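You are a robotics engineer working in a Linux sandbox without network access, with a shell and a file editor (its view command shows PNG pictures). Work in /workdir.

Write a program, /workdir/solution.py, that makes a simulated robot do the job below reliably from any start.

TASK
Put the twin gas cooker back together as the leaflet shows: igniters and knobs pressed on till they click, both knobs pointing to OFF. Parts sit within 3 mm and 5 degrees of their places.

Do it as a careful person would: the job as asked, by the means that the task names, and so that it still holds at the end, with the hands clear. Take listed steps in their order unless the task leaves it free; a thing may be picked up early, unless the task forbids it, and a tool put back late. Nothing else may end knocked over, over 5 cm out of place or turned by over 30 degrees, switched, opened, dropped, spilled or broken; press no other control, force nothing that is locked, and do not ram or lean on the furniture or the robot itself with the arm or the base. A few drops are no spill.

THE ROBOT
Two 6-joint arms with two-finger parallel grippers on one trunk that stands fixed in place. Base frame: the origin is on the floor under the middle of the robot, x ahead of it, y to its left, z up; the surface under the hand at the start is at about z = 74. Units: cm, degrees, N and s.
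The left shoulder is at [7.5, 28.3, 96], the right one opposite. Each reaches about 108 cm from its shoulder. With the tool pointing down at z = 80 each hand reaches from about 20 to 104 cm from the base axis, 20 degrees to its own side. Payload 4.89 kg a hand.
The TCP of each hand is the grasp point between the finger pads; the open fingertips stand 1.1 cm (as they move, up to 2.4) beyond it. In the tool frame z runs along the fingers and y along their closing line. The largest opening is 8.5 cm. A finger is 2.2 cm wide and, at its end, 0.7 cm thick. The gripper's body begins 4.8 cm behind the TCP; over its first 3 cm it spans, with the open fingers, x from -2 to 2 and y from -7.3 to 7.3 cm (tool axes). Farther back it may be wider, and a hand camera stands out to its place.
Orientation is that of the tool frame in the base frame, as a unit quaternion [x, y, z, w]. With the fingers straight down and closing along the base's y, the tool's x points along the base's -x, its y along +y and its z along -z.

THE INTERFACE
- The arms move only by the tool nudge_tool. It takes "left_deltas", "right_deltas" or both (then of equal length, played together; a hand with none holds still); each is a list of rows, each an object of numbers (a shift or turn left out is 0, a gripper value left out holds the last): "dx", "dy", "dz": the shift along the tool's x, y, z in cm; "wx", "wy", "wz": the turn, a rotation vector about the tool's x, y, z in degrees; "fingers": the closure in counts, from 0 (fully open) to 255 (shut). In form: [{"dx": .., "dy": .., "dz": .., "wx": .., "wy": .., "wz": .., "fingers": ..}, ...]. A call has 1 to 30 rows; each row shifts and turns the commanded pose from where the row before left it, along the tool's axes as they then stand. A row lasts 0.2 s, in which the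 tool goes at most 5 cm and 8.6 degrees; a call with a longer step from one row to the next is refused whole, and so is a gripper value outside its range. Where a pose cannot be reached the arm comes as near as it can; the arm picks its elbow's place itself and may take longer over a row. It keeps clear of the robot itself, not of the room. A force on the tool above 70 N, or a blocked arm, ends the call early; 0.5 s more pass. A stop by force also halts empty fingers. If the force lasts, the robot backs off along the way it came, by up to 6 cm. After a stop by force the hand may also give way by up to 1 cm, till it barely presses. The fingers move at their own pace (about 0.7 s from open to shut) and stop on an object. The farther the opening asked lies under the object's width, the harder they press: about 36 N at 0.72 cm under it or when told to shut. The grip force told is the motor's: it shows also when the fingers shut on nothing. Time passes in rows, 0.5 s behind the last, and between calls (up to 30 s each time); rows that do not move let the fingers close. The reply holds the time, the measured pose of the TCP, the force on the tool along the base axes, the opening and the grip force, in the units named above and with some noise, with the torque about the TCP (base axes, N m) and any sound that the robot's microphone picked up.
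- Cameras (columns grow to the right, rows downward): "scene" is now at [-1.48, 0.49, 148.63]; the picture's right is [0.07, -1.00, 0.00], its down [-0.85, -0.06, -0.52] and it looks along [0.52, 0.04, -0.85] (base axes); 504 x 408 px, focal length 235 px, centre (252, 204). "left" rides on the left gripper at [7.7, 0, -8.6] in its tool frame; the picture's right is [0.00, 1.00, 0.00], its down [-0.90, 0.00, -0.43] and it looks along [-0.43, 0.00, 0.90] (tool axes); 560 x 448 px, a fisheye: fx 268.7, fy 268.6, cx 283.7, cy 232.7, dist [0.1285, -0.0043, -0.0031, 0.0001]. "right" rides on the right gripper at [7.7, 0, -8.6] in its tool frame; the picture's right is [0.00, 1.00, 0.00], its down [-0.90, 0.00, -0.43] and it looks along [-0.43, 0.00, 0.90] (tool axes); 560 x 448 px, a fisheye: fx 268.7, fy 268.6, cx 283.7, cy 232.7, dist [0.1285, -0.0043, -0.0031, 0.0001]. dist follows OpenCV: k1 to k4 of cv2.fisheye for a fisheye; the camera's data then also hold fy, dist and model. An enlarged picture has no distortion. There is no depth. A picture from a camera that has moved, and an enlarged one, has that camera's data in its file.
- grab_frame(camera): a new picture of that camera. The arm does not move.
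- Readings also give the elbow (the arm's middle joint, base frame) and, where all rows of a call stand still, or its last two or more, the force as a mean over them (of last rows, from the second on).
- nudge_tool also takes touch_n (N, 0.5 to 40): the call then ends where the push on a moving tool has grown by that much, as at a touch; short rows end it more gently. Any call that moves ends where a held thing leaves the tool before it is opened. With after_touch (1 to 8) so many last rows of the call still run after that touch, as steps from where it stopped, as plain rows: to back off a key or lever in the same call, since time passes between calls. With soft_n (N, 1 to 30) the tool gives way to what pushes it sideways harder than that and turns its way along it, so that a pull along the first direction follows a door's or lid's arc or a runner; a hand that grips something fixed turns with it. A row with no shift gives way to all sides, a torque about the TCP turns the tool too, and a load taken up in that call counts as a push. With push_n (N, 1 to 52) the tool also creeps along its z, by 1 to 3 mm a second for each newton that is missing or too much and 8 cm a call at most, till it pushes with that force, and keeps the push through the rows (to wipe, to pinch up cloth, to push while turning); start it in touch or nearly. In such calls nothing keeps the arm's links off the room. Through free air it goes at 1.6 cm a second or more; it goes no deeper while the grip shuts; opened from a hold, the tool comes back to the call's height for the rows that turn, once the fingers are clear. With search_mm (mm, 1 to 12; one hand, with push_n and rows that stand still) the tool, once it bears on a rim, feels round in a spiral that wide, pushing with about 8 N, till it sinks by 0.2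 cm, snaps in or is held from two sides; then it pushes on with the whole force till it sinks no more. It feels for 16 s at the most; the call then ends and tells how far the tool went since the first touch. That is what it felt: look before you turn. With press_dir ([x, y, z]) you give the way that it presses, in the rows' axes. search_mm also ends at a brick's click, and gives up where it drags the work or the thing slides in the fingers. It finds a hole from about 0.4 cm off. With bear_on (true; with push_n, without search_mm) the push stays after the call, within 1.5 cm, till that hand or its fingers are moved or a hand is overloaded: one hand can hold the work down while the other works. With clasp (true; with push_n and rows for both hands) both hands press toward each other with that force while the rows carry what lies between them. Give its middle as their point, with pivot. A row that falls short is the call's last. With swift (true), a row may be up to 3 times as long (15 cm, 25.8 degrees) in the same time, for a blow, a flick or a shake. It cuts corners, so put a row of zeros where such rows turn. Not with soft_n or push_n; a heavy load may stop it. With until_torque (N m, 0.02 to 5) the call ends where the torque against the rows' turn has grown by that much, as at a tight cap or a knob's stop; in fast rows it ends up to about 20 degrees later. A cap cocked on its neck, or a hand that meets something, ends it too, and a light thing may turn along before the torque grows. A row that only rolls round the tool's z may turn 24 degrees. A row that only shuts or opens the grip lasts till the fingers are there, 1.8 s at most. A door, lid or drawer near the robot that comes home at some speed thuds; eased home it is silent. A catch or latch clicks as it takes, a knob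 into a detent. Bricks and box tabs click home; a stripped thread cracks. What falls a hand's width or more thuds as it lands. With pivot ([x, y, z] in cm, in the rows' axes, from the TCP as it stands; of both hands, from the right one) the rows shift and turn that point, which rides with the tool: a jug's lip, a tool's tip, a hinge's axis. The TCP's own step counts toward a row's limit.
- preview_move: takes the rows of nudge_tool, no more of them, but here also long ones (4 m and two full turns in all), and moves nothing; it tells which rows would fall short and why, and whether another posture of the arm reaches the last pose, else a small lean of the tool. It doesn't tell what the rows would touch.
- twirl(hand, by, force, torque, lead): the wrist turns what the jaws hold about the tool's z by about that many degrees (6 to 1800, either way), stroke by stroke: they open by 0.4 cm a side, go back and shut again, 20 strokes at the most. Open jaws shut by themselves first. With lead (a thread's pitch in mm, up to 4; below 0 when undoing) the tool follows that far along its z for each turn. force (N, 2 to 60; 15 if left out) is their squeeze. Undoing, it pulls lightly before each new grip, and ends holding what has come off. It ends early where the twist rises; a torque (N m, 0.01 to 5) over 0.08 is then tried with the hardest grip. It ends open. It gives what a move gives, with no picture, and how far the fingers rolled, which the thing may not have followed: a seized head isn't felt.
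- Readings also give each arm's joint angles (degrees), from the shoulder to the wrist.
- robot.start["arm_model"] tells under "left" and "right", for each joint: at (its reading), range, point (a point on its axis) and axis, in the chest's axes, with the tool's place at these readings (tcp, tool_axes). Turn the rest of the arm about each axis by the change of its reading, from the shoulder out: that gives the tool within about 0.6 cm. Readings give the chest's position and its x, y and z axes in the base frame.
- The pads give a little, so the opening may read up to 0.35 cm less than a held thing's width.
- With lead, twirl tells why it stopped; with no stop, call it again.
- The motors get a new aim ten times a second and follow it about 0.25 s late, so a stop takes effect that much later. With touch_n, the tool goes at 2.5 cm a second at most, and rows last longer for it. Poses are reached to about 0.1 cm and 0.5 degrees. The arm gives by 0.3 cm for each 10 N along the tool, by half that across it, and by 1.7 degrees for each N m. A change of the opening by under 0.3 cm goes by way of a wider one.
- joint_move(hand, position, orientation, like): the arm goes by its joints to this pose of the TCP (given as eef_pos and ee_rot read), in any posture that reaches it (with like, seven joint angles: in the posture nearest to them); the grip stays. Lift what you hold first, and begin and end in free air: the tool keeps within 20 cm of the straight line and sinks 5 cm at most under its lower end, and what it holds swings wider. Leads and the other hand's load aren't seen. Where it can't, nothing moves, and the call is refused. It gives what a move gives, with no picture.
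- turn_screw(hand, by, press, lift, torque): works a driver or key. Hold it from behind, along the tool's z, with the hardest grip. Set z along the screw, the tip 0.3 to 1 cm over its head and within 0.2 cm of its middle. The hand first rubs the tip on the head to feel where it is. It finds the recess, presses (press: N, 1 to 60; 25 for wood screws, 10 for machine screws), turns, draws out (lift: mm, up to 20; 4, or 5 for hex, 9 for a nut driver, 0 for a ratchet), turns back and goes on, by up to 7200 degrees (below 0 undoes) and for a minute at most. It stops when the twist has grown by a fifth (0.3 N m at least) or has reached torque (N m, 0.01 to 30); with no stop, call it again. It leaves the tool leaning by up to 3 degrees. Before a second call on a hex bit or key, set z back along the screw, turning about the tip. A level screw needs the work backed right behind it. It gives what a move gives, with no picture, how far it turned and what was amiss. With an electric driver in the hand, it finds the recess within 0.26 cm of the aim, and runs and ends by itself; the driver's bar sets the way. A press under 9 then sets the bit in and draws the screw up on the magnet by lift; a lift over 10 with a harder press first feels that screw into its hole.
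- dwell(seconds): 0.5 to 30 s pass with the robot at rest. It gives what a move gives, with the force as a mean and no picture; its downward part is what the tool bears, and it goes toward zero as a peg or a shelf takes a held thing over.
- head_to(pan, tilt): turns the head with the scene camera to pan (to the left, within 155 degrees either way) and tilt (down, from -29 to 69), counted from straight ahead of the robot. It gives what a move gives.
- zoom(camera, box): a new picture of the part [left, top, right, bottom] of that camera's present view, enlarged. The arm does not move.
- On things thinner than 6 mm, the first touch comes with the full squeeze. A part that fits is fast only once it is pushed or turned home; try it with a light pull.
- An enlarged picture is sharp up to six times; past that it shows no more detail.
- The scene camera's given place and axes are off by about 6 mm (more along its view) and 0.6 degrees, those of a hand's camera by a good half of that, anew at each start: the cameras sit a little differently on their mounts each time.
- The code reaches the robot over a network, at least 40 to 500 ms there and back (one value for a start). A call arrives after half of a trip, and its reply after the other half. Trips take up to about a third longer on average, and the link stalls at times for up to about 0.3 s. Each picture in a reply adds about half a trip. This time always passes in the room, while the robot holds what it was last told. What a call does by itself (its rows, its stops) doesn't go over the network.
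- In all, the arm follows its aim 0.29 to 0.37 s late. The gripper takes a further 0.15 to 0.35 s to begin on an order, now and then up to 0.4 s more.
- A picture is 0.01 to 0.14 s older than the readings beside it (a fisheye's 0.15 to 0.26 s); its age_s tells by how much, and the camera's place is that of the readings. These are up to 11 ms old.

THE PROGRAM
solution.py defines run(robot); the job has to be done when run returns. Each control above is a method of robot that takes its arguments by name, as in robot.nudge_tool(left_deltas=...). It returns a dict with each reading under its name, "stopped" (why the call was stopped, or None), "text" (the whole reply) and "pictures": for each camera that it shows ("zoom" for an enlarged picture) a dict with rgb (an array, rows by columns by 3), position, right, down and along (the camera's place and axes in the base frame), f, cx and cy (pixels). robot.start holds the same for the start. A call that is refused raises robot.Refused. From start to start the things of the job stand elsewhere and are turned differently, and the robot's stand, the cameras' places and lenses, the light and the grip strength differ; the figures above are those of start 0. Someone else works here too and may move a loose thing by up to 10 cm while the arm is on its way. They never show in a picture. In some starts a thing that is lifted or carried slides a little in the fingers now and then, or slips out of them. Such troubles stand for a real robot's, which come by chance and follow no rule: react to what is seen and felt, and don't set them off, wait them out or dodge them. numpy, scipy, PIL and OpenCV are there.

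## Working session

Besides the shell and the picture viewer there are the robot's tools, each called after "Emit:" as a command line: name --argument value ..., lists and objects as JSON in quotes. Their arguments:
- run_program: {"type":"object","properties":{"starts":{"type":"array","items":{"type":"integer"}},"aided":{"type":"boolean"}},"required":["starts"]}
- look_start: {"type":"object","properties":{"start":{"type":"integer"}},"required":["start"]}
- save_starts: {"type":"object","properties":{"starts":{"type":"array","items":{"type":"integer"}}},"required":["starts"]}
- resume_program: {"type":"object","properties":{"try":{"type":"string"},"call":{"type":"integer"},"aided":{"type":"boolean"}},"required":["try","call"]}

Start 0 reads:
time_s: 0.0
left_eef_pos: [64.02, 34.78, 103.9]
left_ee_rot: [0.0, 1.0, 0.0, 0.0]
left_contact_force: [-1.2, 0.3, -1.3]
left_torque: [0.01, 0.04, -0.02]
left_width: 8.55
left_gripper_force: 0.0
left_joint angles: [-6.2, 12.1, 0.0, 91.9, 104.0, 90.0, -6.2]
left_elbow: [14.85, 42.32, 137.62]
right_eef_pos: [64.81, -24.39, 106.04]
right_ee_rot: [0.0, 1.0, 0.0, 0.0]
right_contact_force: [0.0, -0.1, 0.0]
right_torque: [0.02, -0.03, -0.02]
right_width: 8.51
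right_gripper_force: 0.1
right_joint angles: [4.1, 15.4, 0.0, 84.5, 99.9, 90.0, 4.1]
right_elbow: [17.01, -40.67, 137.01]
chest position: [-0.01, -0.01, 96.01]
chest axes: [[1.0, 0.0, 0.0], [0.0, 1.0, 0.0], [0.0, 0.0, 1.0]]
head pan, tilt: [3.9, 58.5]
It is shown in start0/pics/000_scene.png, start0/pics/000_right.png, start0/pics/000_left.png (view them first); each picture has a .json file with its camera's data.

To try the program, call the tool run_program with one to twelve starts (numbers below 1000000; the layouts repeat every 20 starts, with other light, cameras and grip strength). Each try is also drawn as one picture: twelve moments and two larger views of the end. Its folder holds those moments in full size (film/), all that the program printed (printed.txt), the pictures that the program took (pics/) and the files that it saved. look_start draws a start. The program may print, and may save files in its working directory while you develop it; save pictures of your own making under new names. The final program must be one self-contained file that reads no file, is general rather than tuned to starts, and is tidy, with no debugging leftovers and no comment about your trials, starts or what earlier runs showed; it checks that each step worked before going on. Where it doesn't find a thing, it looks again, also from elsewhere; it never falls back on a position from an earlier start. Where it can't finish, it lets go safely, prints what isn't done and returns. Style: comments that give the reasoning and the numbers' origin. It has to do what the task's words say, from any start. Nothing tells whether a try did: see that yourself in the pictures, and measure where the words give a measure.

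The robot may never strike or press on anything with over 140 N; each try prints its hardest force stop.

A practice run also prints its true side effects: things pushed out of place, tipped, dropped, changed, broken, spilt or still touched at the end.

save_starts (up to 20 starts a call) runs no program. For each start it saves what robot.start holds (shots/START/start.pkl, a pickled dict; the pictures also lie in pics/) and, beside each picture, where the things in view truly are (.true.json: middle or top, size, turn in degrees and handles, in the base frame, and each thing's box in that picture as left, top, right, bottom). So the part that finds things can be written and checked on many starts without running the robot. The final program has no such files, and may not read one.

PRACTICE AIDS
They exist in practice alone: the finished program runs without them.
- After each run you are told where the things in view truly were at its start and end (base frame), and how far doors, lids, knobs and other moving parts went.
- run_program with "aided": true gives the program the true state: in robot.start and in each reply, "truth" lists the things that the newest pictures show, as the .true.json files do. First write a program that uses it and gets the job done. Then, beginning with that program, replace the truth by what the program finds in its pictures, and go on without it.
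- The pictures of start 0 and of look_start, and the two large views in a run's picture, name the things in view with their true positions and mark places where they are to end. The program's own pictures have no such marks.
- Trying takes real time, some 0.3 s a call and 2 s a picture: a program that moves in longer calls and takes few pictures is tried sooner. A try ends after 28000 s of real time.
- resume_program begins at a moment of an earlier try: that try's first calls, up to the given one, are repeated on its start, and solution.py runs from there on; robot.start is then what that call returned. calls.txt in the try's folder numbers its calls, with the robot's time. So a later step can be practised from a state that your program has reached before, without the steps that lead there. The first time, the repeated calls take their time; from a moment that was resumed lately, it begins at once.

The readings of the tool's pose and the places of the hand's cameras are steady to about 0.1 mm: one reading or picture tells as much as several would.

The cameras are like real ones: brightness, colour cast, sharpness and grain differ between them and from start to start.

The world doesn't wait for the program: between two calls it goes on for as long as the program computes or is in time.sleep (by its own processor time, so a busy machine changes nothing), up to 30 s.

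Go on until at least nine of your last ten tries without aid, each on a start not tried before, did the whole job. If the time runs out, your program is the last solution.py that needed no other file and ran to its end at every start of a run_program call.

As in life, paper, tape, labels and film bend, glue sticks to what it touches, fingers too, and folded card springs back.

```bash
cd /workdir; ls -laR . | head -50; cat start0/pics/*.json; nproc; free -g; python3 -c "import cv2, numpy, scipy; print(cv2.__version__, numpy.__version__, scipy.__version__)"; python3 --version; pip list 2>/dev/null
```

```text
.:
total 16
drwxr-xr-x  4 agent agent 4096 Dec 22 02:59 .
drwxr-xr-x 22 root  root  4096 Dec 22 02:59 ..
drwxr-xr-x  2 agent agent 4096 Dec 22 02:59 pics
drwxr-xr-x  3 agent agent 4096 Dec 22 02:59 start0

./pics:
total 8
drwxr-xr-x 2 agent agent 4096 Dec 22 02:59 .
drwxr-xr-x 4 agent agent 4096 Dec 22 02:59 ..

./start0:
total 12
drwxr-xr-x 3 agent agent 4096 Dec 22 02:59 .
drwxr-xr-x 4 agent agent 4096 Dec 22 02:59 ..
drwxr-xr-x 2 agent agent 4096 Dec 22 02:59 pics

./start0/pics:
total 920
drwxr-xr-x 2 agent agent   4096 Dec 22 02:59 .
drwxr-xr-x 3 agent agent   4096 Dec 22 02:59 ..
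-rw-r--r-- 1 agent agent    270 Jan  1  1970 000_left.json
-rw-r--r-- 1 agent agent 314465 Jan  1  1970 000_left.png
-rw-r--r-- 1 agent agent    273 Jan  1  1970 000_right.json
-rw-r--r-- 1 agent agent 320071 Jan  1  1970 000_right.png
-rw-r--r-- 1 agent agent    195 Jan  1  1970 000_scene.json
-rw-r--r-- 1 agent agent 280877 Jan  1  1970 000_scene.png
{"position": [56.47, 34.81, 112.47], "right": [-0.0004, 1.0, -0.0009], "down": [0.9024, 0.0007, 0.431], "along": [0.431, -0.0007, -0.9024], "f": 268.7, "cx": 283.7, "cy": 232.7, "fy": 268.6, "dist": [0.1285, -0.0043, -0.0031, 0.0001], "model": "fisheye", "age_s": 0.239}{"position": [57.09, -24.29, 114.56], "right": [-0.0001, 1.0, -0.0008], "down": [0.9024, 0.0005, 0.4309], "along": [0.4309, -0.0006, -0.9024], "f": 268.7, "cx": 283.7, "cy": 232.7, "fy": 268.6, "dist": [0.1285, -0.0043, -0.0031, 0.0001], "model": "fisheye", "age_s": 0.247}{"position": [-1.48, 0.49, 148.63], "right": [0.0687, -0.9976, 0.0], "down": [-0.8505, -0.0585, -0.5227], "along": [0.5214, 0.0359, -0.8525], "f": 235.0, "cx": 252.0, "cy": 204.0, "age_s": 0.047}2
               total        used        free      shared  buff/cache   available
Mem:               3           0           3           0           0           3
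Swap:              0           0           0
4.12.0 2.3.5 1.16.1
Python 3.13.15
```

View /workdir/start0/pics/000_scene.png

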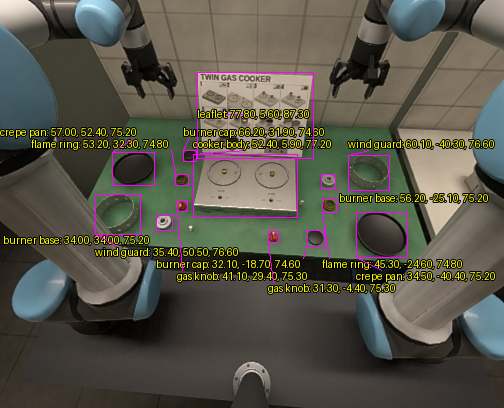

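View /workdir/start0/pics/000_right.png

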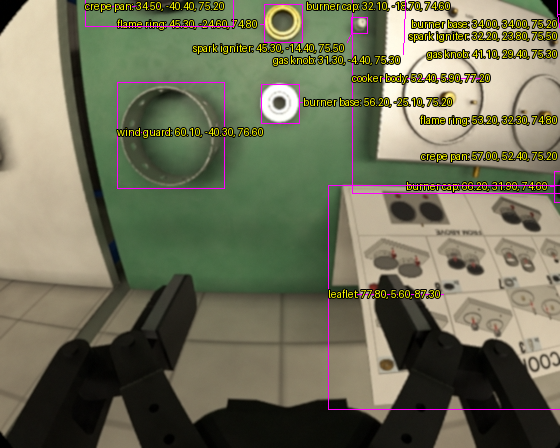

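View /workdir/start0/pics/000_left.png

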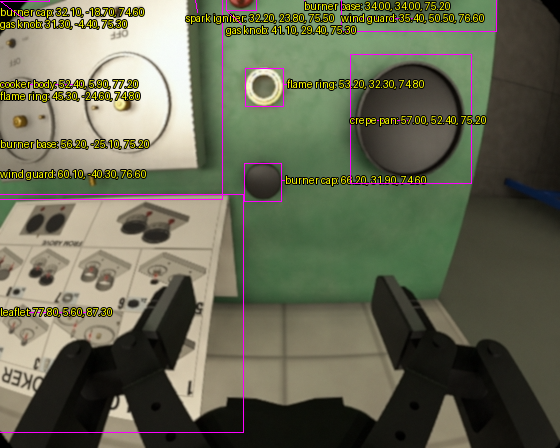

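Emit:
save_starts --starts '[0,1,2,3,4,5,6,7,8,9,10,11,12,13,14,15,16,17,18,19]'

```text
shots/0: start.pkl, pics/000_scene.true.json, pics/000_right.true.json, pics/000_left.true.json
shots/1: start.pkl, pics/000_scene.true.json, pics/000_right.true.json, pics/000_left.true.json
shots/2: start.pkl, pics/000_scene.true.json, pics/000_right.true.json, pics/000_left.true.json
shots/3: start.pkl, pics/000_scene.true.json, pics/000_right.true.json, pics/000_left.true.json
shots/4: start.pkl, pics/000_scene.true.json, pics/000_right.true.json, pics/000_left.true.json
shots/5: start.pkl, pics/000_scene.true.json, pics/000_right.true.json, pics/000_left.true.json
shots/6: start.pkl, pics/000_scene.true.json, pics/000_right.true.json, pics/000_left.true.json
shots/7: start.pkl, pics/000_scene.true.json, pics/000_right.true.json, pics/000_left.true.json
shots/8: start.pkl, pics/000_scene.true.json, pics/000_right.true.json, pics/000_left.true.json
shots/9: start.pkl, pics/000_scene.true.json, pics/000_right.true.json, pics/000_left.true.json
shots/10: start.pkl, pics/000_scene.true.json, pics/000_right.true.json, pics/000_left.true.json
shots/11: start.pkl, pics/000_scene.true.json, pics/000_right.true.json, pics/000_left.true.json
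shots/12: start.pkl, pics/000_scene.true.json, pics/000_right.true.json, pics/000_left.true.json
shots/13: start.pkl, pics/000_scene.true.json, pics/000_right.true.json, pics/000_left.true.json
shots/14: start.pkl, pics/000_scene.true.json, pics/000_right.true.json, pics/000_left.true.json
shots/15: start.pkl, pics/000_scene.true.json, pics/000_right.true.json, pics/000_left.true.json
shots/16: start.pkl, pics/000_scene.true.json, pics/000_right.true.json, pics/000_left.true.json
shots/17: start.pkl, pics/000_scene.true.json, pics/000_right.true.json, pics/000_left.true.json
shots/18: start.pkl, pics/000_scene.true.json, pics/000_right.true.json, pics/000_left.true.json
shots/19: start.pkl, pics/000_scene.true.json, pics/000_right.true.json, pics/000_left.true.json
```

Emit:
look_start --start 1

```text
time_s: 0.0
left_eef_pos: [51.03, 23.24, 105.09]
left_ee_rot: [0.0, 1.0, 0.0, 0.0]
left_contact_force: [0.1, -0.7, 0.1]
left_torque: [-0.04, 0.01, -0.01]
left_width: 8.5
left_gripper_force: 0.1
left_joint angles: [6.7, -1.6, 0.0, 105.2, 103.6, 90.0, 6.7]
left_elbow: [4.57, 41.53, 138.38]
right_eef_pos: [62.86, -32.55, 106.45]
right_ee_rot: [0.0, 1.0, 0.0, 0.0]
right_contact_force: [0.0, 0.4, -0.9]
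right_torque: [0.03, -0.03, -0.01]
right_width: 8.53
right_gripper_force: 0.0
right_joint angles: [-4.1, 10.2, 0.0, 90.4, 100.5, 90.0, -4.1]
right_elbow: [13.55, -41.79, 137.55]
chest position: [0.01, -0.0, 95.99]
chest axes: [[1.0, 0.0004, 0.0], [-0.0004, 1.0, 0.0], [0.0, 0.0, 1.0]]
head pan, tilt: [10.5, 48.8]
pictures: runs/002_start1/pics/000_scene.png, runs/002_start1/pics/000_right.png, runs/002_start1/pics/000_left.png
```

```bash
cd /workdir; cat shots/0/pics/000_scene.true.json; echo; cat shots/1/pics/000_scene.true.json | head -c 3000; python3 -c "
import pickle
d=pickle.load(open('shots/0/start.pkl','rb'))
for k,v in d.items():
    if k=='pictures':
        for c,p in v.items(): print(c,{a:(b if a!='rgb' else b.shape) for a,b in p.items()})
    else: print(k,repr(v))
"
```

```text
{"time_s": 0.0, "things": [{"name": "cooker body", "centre": [52.4, 5.9, 77.2], "size": [36.0, 26.0, 6.4], "yaw": -90.0, "tilt": 0, "foot_top_z": [74.0, 80.4], "box": [193, 154, 297, 217]}, {"name": "burner base", "centre": [34.0, 34.0, 75.2], "size": [5.2, 4.9, 2.4], "yaw": 103.0, "tilt": 0, "foot_top_z": [74.0, 76.4], "box": [156, 215, 172, 230]}, {"name": "flame ring", "centre": [53.2, 32.3, 74.8], "size": [4.8, 4.8, 1.7], "yaw": 103.0, "tilt": 0, "foot_top_z": [74.0, 75.7], "box": [175, 174, 188, 185]}, {"name": "burner cap", "centre": [66.2, 31.9, 74.6], "size": [5.4, 5.4, 1.2], "yaw": -9.0, "tilt": 0, "foot_top_z": [74.0, 75.1], "box": [183, 150, 196, 161]}, {"name": "wind guard", "centre": [35.4, 50.5, 76.6], "size": [13.6, 13.6, 5.2], "yaw": -36.0, "tilt": 0, "foot_top_z": [74.0, 79.2], "box": [95, 194, 140, 234]}, {"name": "crepe pan", "centre": [57.0, 52.4, 75.2], "size": [16.0, 16.0, 2.5], "yaw": 66.0, "tilt": 0, "foot_top_z": [74.0, 76.5], "box": [112, 152, 154, 185]},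 {"name": "burner base", "centre": [56.2, -25.1, 75.2], "size": [5.2, 4.9, 2.4], "yaw": 50.0, "tilt": 0, "foot_top_z": [74.0, 76.4], "box": [321, 174, 335, 188]}, {"name": "flame ring", "centre": [45.3, -24.6, 74.8], "size": [4.8, 4.8, 1.7], "yaw": -98.0, "tilt": 0, "foot_top_z": [74.0, 75.7], "box": [322, 199, 336, 212]}, {"name": "burner cap", "centre": [32.1, -18.7, 74.6], "size": [5.4, 5.4, 1.2], "yaw": 158.0, "tilt": 0, "foot_top_z": [74.0, 75.1], "box": [307, 230, 324, 246]}, {"name": "wind guard", "centre": [60.1, -40.3, 76.6], "size": [13.6, 13.6, 5.2], "yaw": 100.0, "tilt": 0, "foot_top_z": [74.0, 79.2], "box": [348, 155, 389, 190]}, {"name": "crepe pan", "centre": [34.5, -40.4, 75.2], "size": [16.0, 16.0, 2.5], "yaw": 26.0, "tilt": 0, "foot_top_z": [74.0, 76.5], "box": [356, 212, 407, 257]}, {"name": "spark igniter", "centre": [32.2, 23.8, 75.5], "size": [1.5, 1.5, 3.1], "yaw": 89.0, "tilt": 0, "foot_top_z": [74.0, 77.1]}, {"name": "gas knob", "centre": [41.1, 29.4, 75.3], "size": [3.4, 3.4, 2.6], "yaw": 97.0, "tilt": 0, "foot_top_z": [74.0, 76.6], "box": [177, 200, 187, 211]}, {"name": "spark igniter", "centre": [45.3, -14.4, 75.5], "size": [1.5, 1.5, 3.1], "yaw": -93.0, "tilt": 0, "foot_top_z": [74.0, 77.1]}, {"name": "gas knob", "centre": [31.3, -4.4, 75.3], "size": [3.4, 3.4, 2.6], "yaw": -77.0, "tilt": 0, "foot_top_z": [74.0, 76.6], "box": [268, 231, 278, 242]}, {"name": "leaflet", "centre": [77.8, 5.6, 87.3], "size": [42.0, 19.3, 26.5], "yaw": -90.0, "tilt": 0, "foot_top_z": [74.0, 100.5], "box": [197, 72, 313, 158]}]}
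{"time_s": 0.0, "things": [{"name": "cooker body", "centre": [50.7, 11.4, 77.2], "size": [36.0, 26.0, 6.4], "yaw": -93.0, "tilt": 0, "foot_top_z": [74.0, 80.4], "box": [188, 197, 302, 275]}, {"name": "burner base", "centre": [36.2, 37.2, 75.2], "size": [5.2, 4.9, 2.4], "yaw": 73.0, "tilt": 0, "foot_top_z": [74.0, 76.4], "box": [159, 248, 176, 264]}, {"name": "flame ring", "centre": [48.5, 38.4, 74.8], "size": [4.8, 4.8, 1.7], "yaw": -153.0, "tilt": 0, "foot_top_z": [74.0, 75.7], "box": [171, 221, 185, 233]}, {"name": "burner cap", "centre": [63.2, 38.8, 74.6], "size": [5.4, 5.4, 1.2], "yaw": 123.0, "tilt": 0, "foot_top_z": [74.0, 75.1], "box": [184, 194, 197, 205]}, {"name": "wind guard", "centre": [38.4, 56.4, 76.6], "size": [13.6, 13.6, 5.2], "yaw": -47.0, "tilt": 0, "foot_top_z": [74.0, 79.2], "box": [94, 220, 140, 259]}, {"name": "crepe pan", "centre": [58.4, 52.9, 75.2], "size": [16.0, 16.0, 2.5], "yaw": -84.0, "tilt": 0, "foot_top_z": [74.0, 76.5], "box": [132, 186, 173, 217]}, {"name": "burner base", "centre": [63.9, -17.7, 75.2], "size": [5.2, 4.9, 2.4], "yaw": -116.0, "tilt": 0, "foot_top_z": [74.0, 76.4], "box": [320, 210, 335, 223]}, {"name": "flame ring", "centre": [54.6, -18.3, 74.8], "size": [4.8, 4.8, 1.7], "yaw": 100.0, "tilt": 0, "foot_top_z": [74.0, 75.7], "box": [323, 231, 337, 243]}, {"name": "burner cap", "centre": [45.4, -12.8, 74.6], "size": [5.4, 5.4, 1.2], "yaw": 43.0, "tilt": 0, "foot_top_z": [74.0, 75.1], "box": [306, 249, 322, 264]}, {"name": "wind guard", "centre": [66.1, -31.3, 76.6], "size": [13.6, 13.6, 5.2], "yaw": -8.0, "tilt": 0, "foot_top_z": [74.0, 79.2], "box": [345, 198, 385, 233]}, {"name": "crepe pan", "centre": [38.7, -36.7, 75.2], "size": [16.0, 16.0, 2.5], "yaw": 5.0, "tilt": 0, "foot_top_z": [74.0, 76.5], "box": [365, 261, 421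, 312]}, {"name": "spark igniter", "centre": [38.3, -19.2, 75.5], "size": [1.5, 1.5, 3.1], "yaw": 58.0, "tilt": 0, "foot_top_z": [74.0, 77.1], "box": [331, 274, 338, 282]}, {"name": "gas knob", "centre": [31.8, -6.0, 75.3], "size": [3.4, 3.4, 2.6], "yaw": -1.0, "tilt": 0, "foot_top_z": [74.0, 76.6], "box": [287, 285, 298, 297]}, {"name": "spark igniter", "centre": [30.9, 23.4, 75.5], "size": [1.5, 1.5, 3.1], "yaw": 27.0, "tilt": 0, "foot_top_z": [74.0, 77.1]}, {"name": "gas knob", "centre": [32.6, 3.8, 75.3], "size": [3.4, 3.4, 2.6], "yaw": 10.0, "tilt": 0, "foot_top_z": [74.0, 76.6], "box": [256, 277, 267, 288]}, {"name": "leaflet", "centre": [77.9, 10.0, 87.3], "size": [42.0, 19.3, 26.5], "yaw": -90.0, "tilt": 0, "foot_top_z": [74.0, 100.5], "box": [212, 120, 324, 207]}]}stopped None
text 'time_s: 0.0\nleft_eef_pos: [64.02, 34.78, 103.9]\nleft_ee_rot: [0.0, 1.0, 0.0, 0.0]\nleft_contact_force: [-1.2, 0.3, -1.3]\nleft_torque: [0.01, 0.04, -0.02]\nleft_width: 8.55\nleft_gripper_force: 0.0\nleft_joint angles: [-6.2, 12.1, 0.0, 91.9, 104.0, 90.0, -6.2]\nleft_elbow: [14.85, 42.32, 137.62]\nright_eef_pos: [64.81, -24.39, 106.04]\nright_ee_rot: [0.0, 1.0, 0.0, 0.0]\nright_contact_force: [0.0, -0.1, 0.0]\nright_torque: [0.02, -0.03, -0.02]\nright_width: 8.51\nright_gripper_force: 0.1\nright_joint angles: [4.1, 15.4, 0.0, 84.5, 99.9, 90.0, 4.1]\nright_elbow: [17.01, -40.67, 137.01]\nchest position: [-0.01, -0.01, 96.01]\nchest axes: [[1.0, 0.0, 0.0], [0.0, 1.0, 0.0], [0.0, 0.0, 1.0]]\nhead pan, tilt: [3.9, 58.5]'
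time_s 0.0
left_eef_pos [64.02, 34.78, 103.9]
left_ee_rot [0.0, 1.0, 0.0, 0.0]
left_contact_force [-1.2, 0.3, -1.3]
left_torque [0.01, 0.04, -0.02]
left_width 8.55
left_gripper_force 0.0
left_joint angles [-6.2, 12.1, 0.0, 91.9, 104.0, 90.0, -6.2]
left_elbow [14.85, 42.32, 137.62]
right_eef_pos [64.81, -24.39, 106.04]
right_ee_rot [0.0, 1.0, 0.0, 0.0]
right_contact_force [0.0, -0.1, 0.0]
right_torque [0.02, -0.03, -0.02]
right_width 8.51
right_gripper_force 0.1
right_joint angles [4.1, 15.4, 0.0, 84.5, 99.9, 90.0, 4.1]
right_elbow [17.01, -40.67, 137.01]
chest position [-0.01, -0.01, 96.01]
chest axes [[1.0, 0.0, 0.0], [0.0, 1.0, 0.0], [0.0, 0.0, 1.0]]
head pan, tilt [3.9, 58.5]
scene {'position': array([ -1.48,   0.49, 148.63]), 'right': array([ 0.0687, -0.9976,  0.    ]), 'down': array([-0.8505, -0.0585, -0.5227]), 'along': array([ 0.5214,  0.0359, -0.8525]), 'f': 235.0, 'cx': 252.0, 'cy': 204.0, 'age_s': 0.047, 'rgb': (408, 504, 3)}
right {'position': array([ 57.09, -24.29, 114.56]), 'right': array([-1.e-04,  1.e+00, -8.e-04]), 'down': array([9.024e-01, 5.000e-04, 4.309e-01]), 'along': array([ 4.309e-01, -6.000e-04, -9.024e-01]), 'f': 268.7, 'cx': 283.7, 'cy': 232.7, 'fy': 268.6, 'dist': array([ 1.285e-01, -4.300e-03, -3.100e-03,  1.000e-04]), 'model': 'fisheye', 'age_s': 0.247, 'rgb': (448, 560, 3)}
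left {'position': array([ 56.47,  34.81, 112.47]), 'right': array([-4.e-04,  1.e+00, -9.e-04]), 'down': array([9.024e-01, 7.000e-04, 4.310e-01]), 'along': array([ 4.310e-01, -7.000e-04, -9.024e-01]), 'f': 268.7, 'cx': 283.7, 'cy': 232.7, 'fy': 268.6, 'dist': array([ 1.285e-01, -4.300e-03, -3.100e-03,  1.000e-04]), 'model': 'fisheye', 'age_s': 0.239, 'rgb': (448, 560, 3)}
arm_model {'left': {'at': [-6.18, 12.05, 0.0, 91.91, 103.98, 89.98, -6.17], 'range': [[-170.0, 170.0], [-95.0, 112.0], [0.0, 0.0], [2.0, 164.0], [-66.0, 273.0], [-170.0, 170.0], [-175.0, 175.0]], 'point': [[6.0, 42.0, 0.0], [7.49, 28.28, 0.0], [7.49, 28.28, 0.0], [14.9, 42.26, 41.56], [52.72, 46.35, 32.1], [54.09, 33.73, 32.1], [64.03, 34.8, 22.11]], 'axis': [[0.0, 0.0, -1.0], [-0.1076, 0.9942, 0.0], [0.0, 0.0, 0.0], [-0.1076, 0.9942, 0.0], [0.1076, -0.9942, 0.0], [0.9942, 0.1076, 0.0003], [-0.0003, 0.0003, 1.0]], 'slides': [False, False, False, False, False, False, False], 'tcp': [64.04, 34.8, 7.9], 'tool_axes': [[-1.0, -0.0002, -0.0003], [-0.0002, 1.0, -0.0003], [0.0003, -0.0003, -1.0]]}, 'right': {'at': [4.06, 15.41, 0.0, 84.47, 99.89, 90.0, 4.06], 'range': [[-170.0, 170.0], [-95.0, 112.0], [0.0, 0.0], [2.0, 164.0], [-66.0, 273.0], [-170.0, 170.0], [-175.0, 175.0]], 'point': [[6.0, -42.0, 0.0], [5.02, -28.23, 0.0], [5.02, -28.23, 0.0], [17.22, -40.5, 40.97], [55.74, -37.77, 34.24], [54.84, -25.1, 34.24], [64.82, -24.4, 24.24]], 'axis': [[0.0, 0.0, 1.0], [-0.0707, 0.9975, 0.0], [0.0, 0.0, 0.0], [-0.0707, 0.9975, 0.0], [0.0707, -0.9975, 0.0], [-0.9975, -0.0707, -0.0001], [0.0001, 0.0, -1.0]], 'slides': [False, False, False, False, False, False, False], 'tcp': [64.82, -24.39, 10.04], 'tool_axes': [[-1.0, 0.0, -0.0001], [0.0, 1.0, 0.0], [0.0001, 0.0, -1.0]]}}
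```

View /workdir/runs/002_start1/pics/000_scene.png

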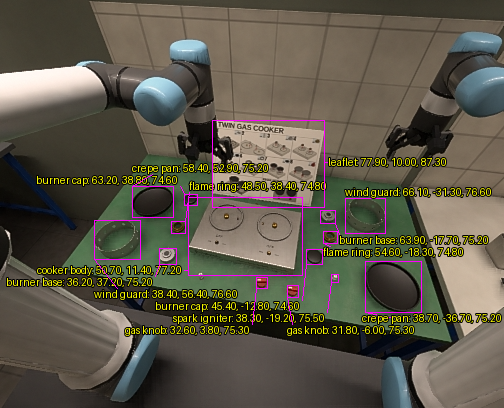

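```bash
cd /workdir; cat > solution.py <<'EOF'
import numpy as np
from PIL import Image
def run(robot):
    def z(cam, box, name):
        r = robot.zoom(camera=cam, box=box)
        p = r['pictures']['zoom']
        print(name, {a:(b if a!='rgb' else b.shape) for a,b in p.items()}, r['time_s'], list(r.keys()))
        Image.fromarray(p['rgb']).save(name+'.png')
    z('scene',[190,65,320,165],'leaf')
    z('scene',[195,80,260,130],'leaf_a')
    z('scene',[250,80,315,130],'leaf_b')
    z('scene',[195,110,260,160],'leaf_c')
    z('scene',[250,110,315,160],'leaf_d')
    z('scene',[185,140,305,230],'body')
    z('right',[240,0,330,130],'rb')
    r = robot.grab_frame(camera='right')
    print(r['text'], list(r.keys()))
    r = robot.nudge_tool(right_deltas=[{'dz':1}])
    print(r['text'], list(r.keys()), r['pictures'].keys())
EOF
```

```text
(no output)
```

Emit:
run_program --starts '[0]' --aided true

```text
start 0: the program crashed; ended at 0 s after 1 calls; force stops 0; side effects: none; picture: runs/003_start0/film.png
truly, at the start (base frame, cm): cooker body middle [52.4, 5.9, 77.2], turned -90.0 degrees; burner base middle [34.0, 34.0, 75.2], turned 103.0 degrees; flame ring middle [53.2, 32.3, 74.8], turned 103.0 degrees; burner cap middle [66.2, 31.9, 74.6], turned -9.0 degrees; wind guard middle [35.4, 50.5, 76.6], turned -36.0 degrees; crepe pan middle [57.0, 52.4, 75.2], turned 66.0 degrees; burner base middle [56.2, -25.1, 75.2], turned 50.0 degrees; flame ring middle [45.3, -24.6, 74.8], turned -98.0 degrees; burner cap middle [32.1, -18.7, 74.6], turned 158.0 degrees; wind guard middle [60.1, -40.3, 76.6], turned 100.0 degrees; crepe pan middle [34.5, -40.4, 75.2], turned 26.0 degrees; spark igniter middle [32.2, 23.8, 75.5], turned 89.0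 degrees; gas knob middle [41.1, 29.4, 75.3], turned 97.0 degrees; spark igniter middle [45.3, -14.4, 75.5], turned -93.0 degrees; gas knob middle [31.3, -4.4, 75.3], turned -77.0 degrees; leaflet middle [77.8, 5.6, 87.3], turned -90.0 degrees
truly, at the end (base frame, cm): cooker body middle [52.4, 5.9, 77.2], turned -90.0 degrees; burner base middle [34.0, 34.0, 75.2], turned 103.0 degrees; flame ring middle [53.2, 32.3, 74.8], turned 103.0 degrees; burner cap middle [66.2, 31.9, 74.6], turned -9.0 degrees; wind guard middle [35.4, 50.5, 76.6], turned -36.0 degrees; crepe pan middle [57.0, 52.4, 75.2], turned 66.0 degrees; burner base middle [56.2, -25.1, 75.2], turned 50.0 degrees; flame ring middle [45.3, -24.6, 74.8], turned -98.0 degrees; burner cap middle [32.1, -18.7, 74.6], turned 158.0 degrees; wind guard middle [60.1, -40.3, 76.6], turned 100.0 degrees; crepe pan middle [34.5, -40.4, 75.2], turned 26.0 degrees; spark igniter middle [32.2, 23.8, 75.5], turned 89.0 degrees; gas knob middle [41.1, 29.4, 75.3], turned 97.0 degrees; spark igniter middle [45.3, -14.4, 75.5], turned -93.0 degrees; gas knob middle [31.3, -4.4, 75.3], turned -77.0 degrees; leaflet middle [77.8, 5.6, 87.3], turned -90.0 degrees
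Traceback (most recent call last):
  File "solution.py", line 9, in run
    z('scene',[190,65,320,165],'leaf')
    ~^^^^^^^^^^^^^^^^^^^^^^^^^^^^^^^^^
  File "solution.py", line 7, in z
    print(name, {a:(b if a!='rgb' else b.shape) for a,b in p.items()}, r['time_s'], list(r.keys()))
                                                                       ~^^^^^^^^^^
KeyError: 'time_s'
```

```bash
cd /workdir; sed -i "s/, r\['time_s'\], list/, r['text'], list/" solution.py; ls -R runs/003_start0 | head -40
```

```text
runs/003_start0:
calls.txt
film
film.png
pics
printed.txt
solution.py

runs/003_start0/film:
00_0s.png
01_0s.png
02_0s.png
03_0s.png
04_0s.png
05_0s.png
06_0s.png
07_0s.png
08_0s.png
09_0s.png
10_0s.png
11_0s.png

runs/003_start0/pics:
000_left.json
000_left.png
000_right.json
000_right.png
000_scene.json
000_scene.png
001_zoom.json
001_zoom.png
```

Emit:
run_program --starts '[0]' --aided true

```text
start 0: the program ran to its end; ended at 3 s after 9 calls; force stops 0; side effects: none; picture: runs/004_start0/film.png
truly, at the start (base frame, cm): cooker body middle [52.4, 5.9, 77.2], turned -90.0 degrees; burner base middle [34.0, 34.0, 75.2], turned 103.0 degrees; flame ring middle [53.2, 32.3, 74.8], turned 103.0 degrees; burner cap middle [66.2, 31.9, 74.6], turned -9.0 degrees; wind guard middle [35.4, 50.5, 76.6], turned -36.0 degrees; crepe pan middle [57.0, 52.4, 75.2], turned 66.0 degrees; burner base middle [56.2, -25.1, 75.2], turned 50.0 degrees; flame ring middle [45.3, -24.6, 74.8], turned -98.0 degrees; burner cap middle [32.1, -18.7, 74.6], turned 158.0 degrees; wind guard middle [60.1, -40.3, 76.6], turned 100.0 degrees; crepe pan middle [34.5, -40.4, 75.2], turned 26.0 degrees; spark igniter middle [32.2, 23.8, 75.5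], turned 89.0 degrees; gas knob middle [41.1, 29.4, 75.3], turned 97.0 degrees; spark igniter middle [45.3, -14.4, 75.5], turned -93.0 degrees; gas knob middle [31.3, -4.4, 75.3], turned -77.0 degrees; leaflet middle [77.8, 5.6, 87.3], turned -90.0 degrees
truly, at the end (base frame, cm): cooker body middle [52.4, 5.9, 77.2], turned -90.0 degrees; burner base middle [34.0, 34.0, 75.2], turned 103.0 degrees; flame ring middle [53.2, 32.3, 74.8], turned 103.0 degrees; burner cap middle [66.2, 31.9, 74.6], turned -9.0 degrees; wind guard middle [35.4, 50.5, 76.6], turned -36.0 degrees; crepe pan middle [57.0, 52.4, 75.2], turned 66.0 degrees; burner base middle [56.2, -25.1, 75.2], turned 50.0 degrees; flame ring middle [45.3, -24.6, 74.8], turned -98.0 degrees; burner cap middle [32.1, -18.7, 74.6], turned 158.0 degrees; wind guard middle [60.1, -40.3, 76.6], turned 100.0 degrees; crepe pan middle [34.5, -40.4, 75.2], turned 26.0 degrees; spark igniter middle [32.2, 23.8, 75.5], turned 89.0 degrees; gas knob middle [41.1, 29.4, 75.3], turned 97.0 degrees; spark igniter middle [45.3, -14.4, 75.5], turned -93.0 degrees; gas knob middle [31.3, -4.4, 75.3], turned -77.0 degrees; leaflet middle [77.8, 5.6, 87.3], turned -90.0 degrees
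 'pictures']
leaf_d {'position': array([ -1.47,   0.49, 148.63]), 'right': array([ 0.0687, -0.9976,  0.    ]), 'down': array([-0.8505, -0.0585, -0.5227]), 'along': array([ 0.5214,  0.0359, -0.8525]), 'f': 1822.1, 'cx': 15.5, 'cy': 739.0, 'age_s': 0.023, 'rgb': (408, 504, 3)} 7.75 times; it has an f, cx and cy of its own ['stopped', 'text', '7.75 times; it has an f, cx and cy of its own', 'truth', 'pictures']
body {'position': array([ -1.47,   0.49, 148.63]), 'right': array([ 0.0687, -0.9976,  0.    ]), 'down': array([-0.8505, -0.0585, -0.5227]), 'along': array([ 0.5214,  0.0359, -0.8525]), 'f': 987.0, 'cx': 281.4, 'cy': 283.8, 'age_s': 0.017, 'rgb': (408, 504, 3)} 4.20 times; it has an f, cx and cy of its own ['stopped', 'text', '4.20 times; it has an f, cx and cy of its own', 'truth', 'pictures']
rb {'position': array([ 57.1 , -24.29, 114.56]), 'right': array([-1.e-04,  1.e+00, -8.e-04]), 'down': array([9.024e-01, 4.000e-04, 4.309e-01]), 'along': array([ 4.309e-01, -6.000e-04, -9.024e-01]), 'f': 863.9, 'cx': 274.8, 'cy': 900.2, 'age_s': 0.245, 'rgb': (560, 560, 3)} 3.22 times; it has an f, cx and cy of its own ['stopped', 'text', '3.22 times; it has an f, cx and cy of its own', 'truth', 'pictures']
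taken ['stopped', 'text', 'taken', 'truth', 'pictures']
time_s: 3.0
left_eef_pos: [64.02, 34.78, 103.91]
left_ee_rot: [0.0, 1.0, 0.0, 0.0]
left_contact_force: [-0.5, -0.4, 0.5]
left_torque: [0.06, -0.03, -0.02]
left_width: 8.55
left_gripper_force: 0.0
left_joint angles: [-6.2, 12.0, 0.0, 91.9, 104.0, 90.0, -6.2]
left_elbow: [14.85, 42.32, 137.62]
right_eef_pos: [64.8, -24.39, 105.05]
right_ee_rot: [0.0, 1.0, 0.0, 0.0]
right_contact_force: [0.3, 0.6, -0.4]
right_torque: [-0.01, 0.03, -0.02]
right_width: 8.51
right_gripper_force: 0.0
right_joint angles: [4.1, 15.7, 0.0, 85.6, 101.3, 90.0, 4.1]
right_elbow: [17.29, -40.4, 137.1]
right joints allow a turn about the tool's z of: [170.0, -180.0]
chest position: [-0.01, -0.01, 96.01]
chest axes: [[1.0, 0.0, 0.0], [0.0, 1.0, 0.0], [0.0, 0.0, 1.0]]
head pan, tilt: [3.9, 58.5] ['stopped', 'text', 'time_s', 'left_eef_pos', 'left_ee_rot', 'left_contact_force', 'left_torque', 'left_width', 'left_gripper_force', 'left_joint angles', 'left_elbow', 'right_eef_pos', 'right_ee_rot', 'right_contact_force', 'right_torque', 'right_width', 'right_gripper_force', 'right_joint angles', 'right_elbow', "right joints allow a turn about the tool's z of", 'chest position', 'chest axes', 'head pan, tilt', 'truth', 'pictures'] dict_keys([])
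```

```bash
cd /workdir; ls; ls runs/004_start0 runs/004_start0/pics; cat runs/004_start0/calls.txt
```

```text
pics
runs
shots
solution.py
start0
runs/004_start0:
body.png
calls.txt
film
film.png
leaf.png
leaf_a.png
leaf_b.png
leaf_c.png
leaf_d.png
pics
printed.txt
rb.png
solution.py

runs/004_start0/pics:
000_left.json
000_left.png
000_right.json
000_right.png
000_scene.json
000_scene.png
001_zoom.json
001_zoom.png
002_zoom.json
002_zoom.png
003_zoom.json
003_zoom.png
004_zoom.json
004_zoom.png
005_zoom.json
005_zoom.png
006_zoom.json
006_zoom.png
007_zoom.json
007_zoom.png
008_right.json
008_right.png
1 0.1 s zoom
2 0.3 s zoom
3 0.6 s zoom
4 0.8 s zoom
5 1.2 s zoom
6 1.4 s zoom
7 1.7 s zoom
8 2.0 s grab_frame
9 3.0 s nudge_tool
```

View /workdir/runs/004_start0/pics/001_zoom.png

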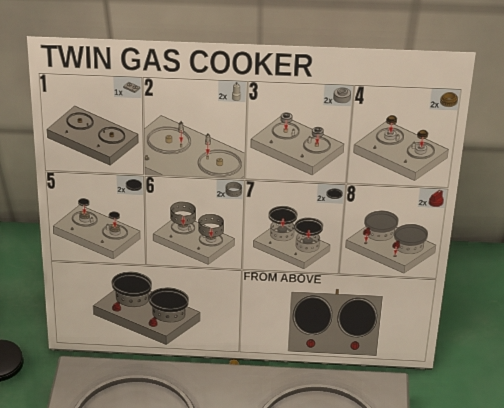

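View /workdir/runs/004_start0/film.png

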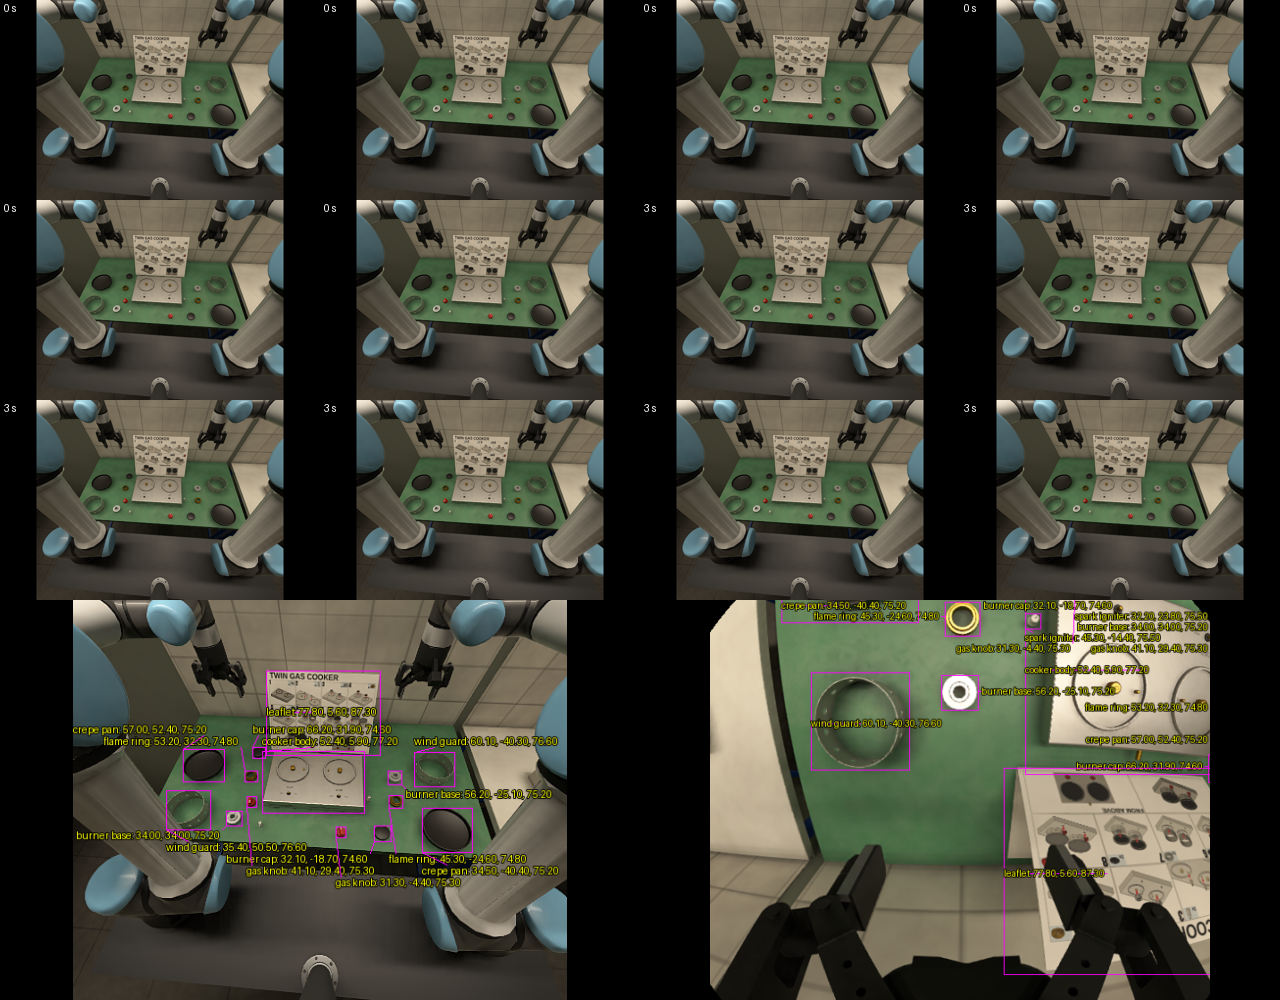

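```bash
cd /workdir/runs/004_start0; python3 -c "
from PIL import Image
ims=[Image.open(n+'.png') for n in ['leaf_a','leaf_b','leaf_c','leaf_d','body','rb']]
W=Image.new('RGB',(1512,970))
for i,im in enumerate(ims): W.paste(im,((i%3)*504,(i//3)*408))
W.save('/workdir/pics/m1.png')"
```

```text
(no output)
```

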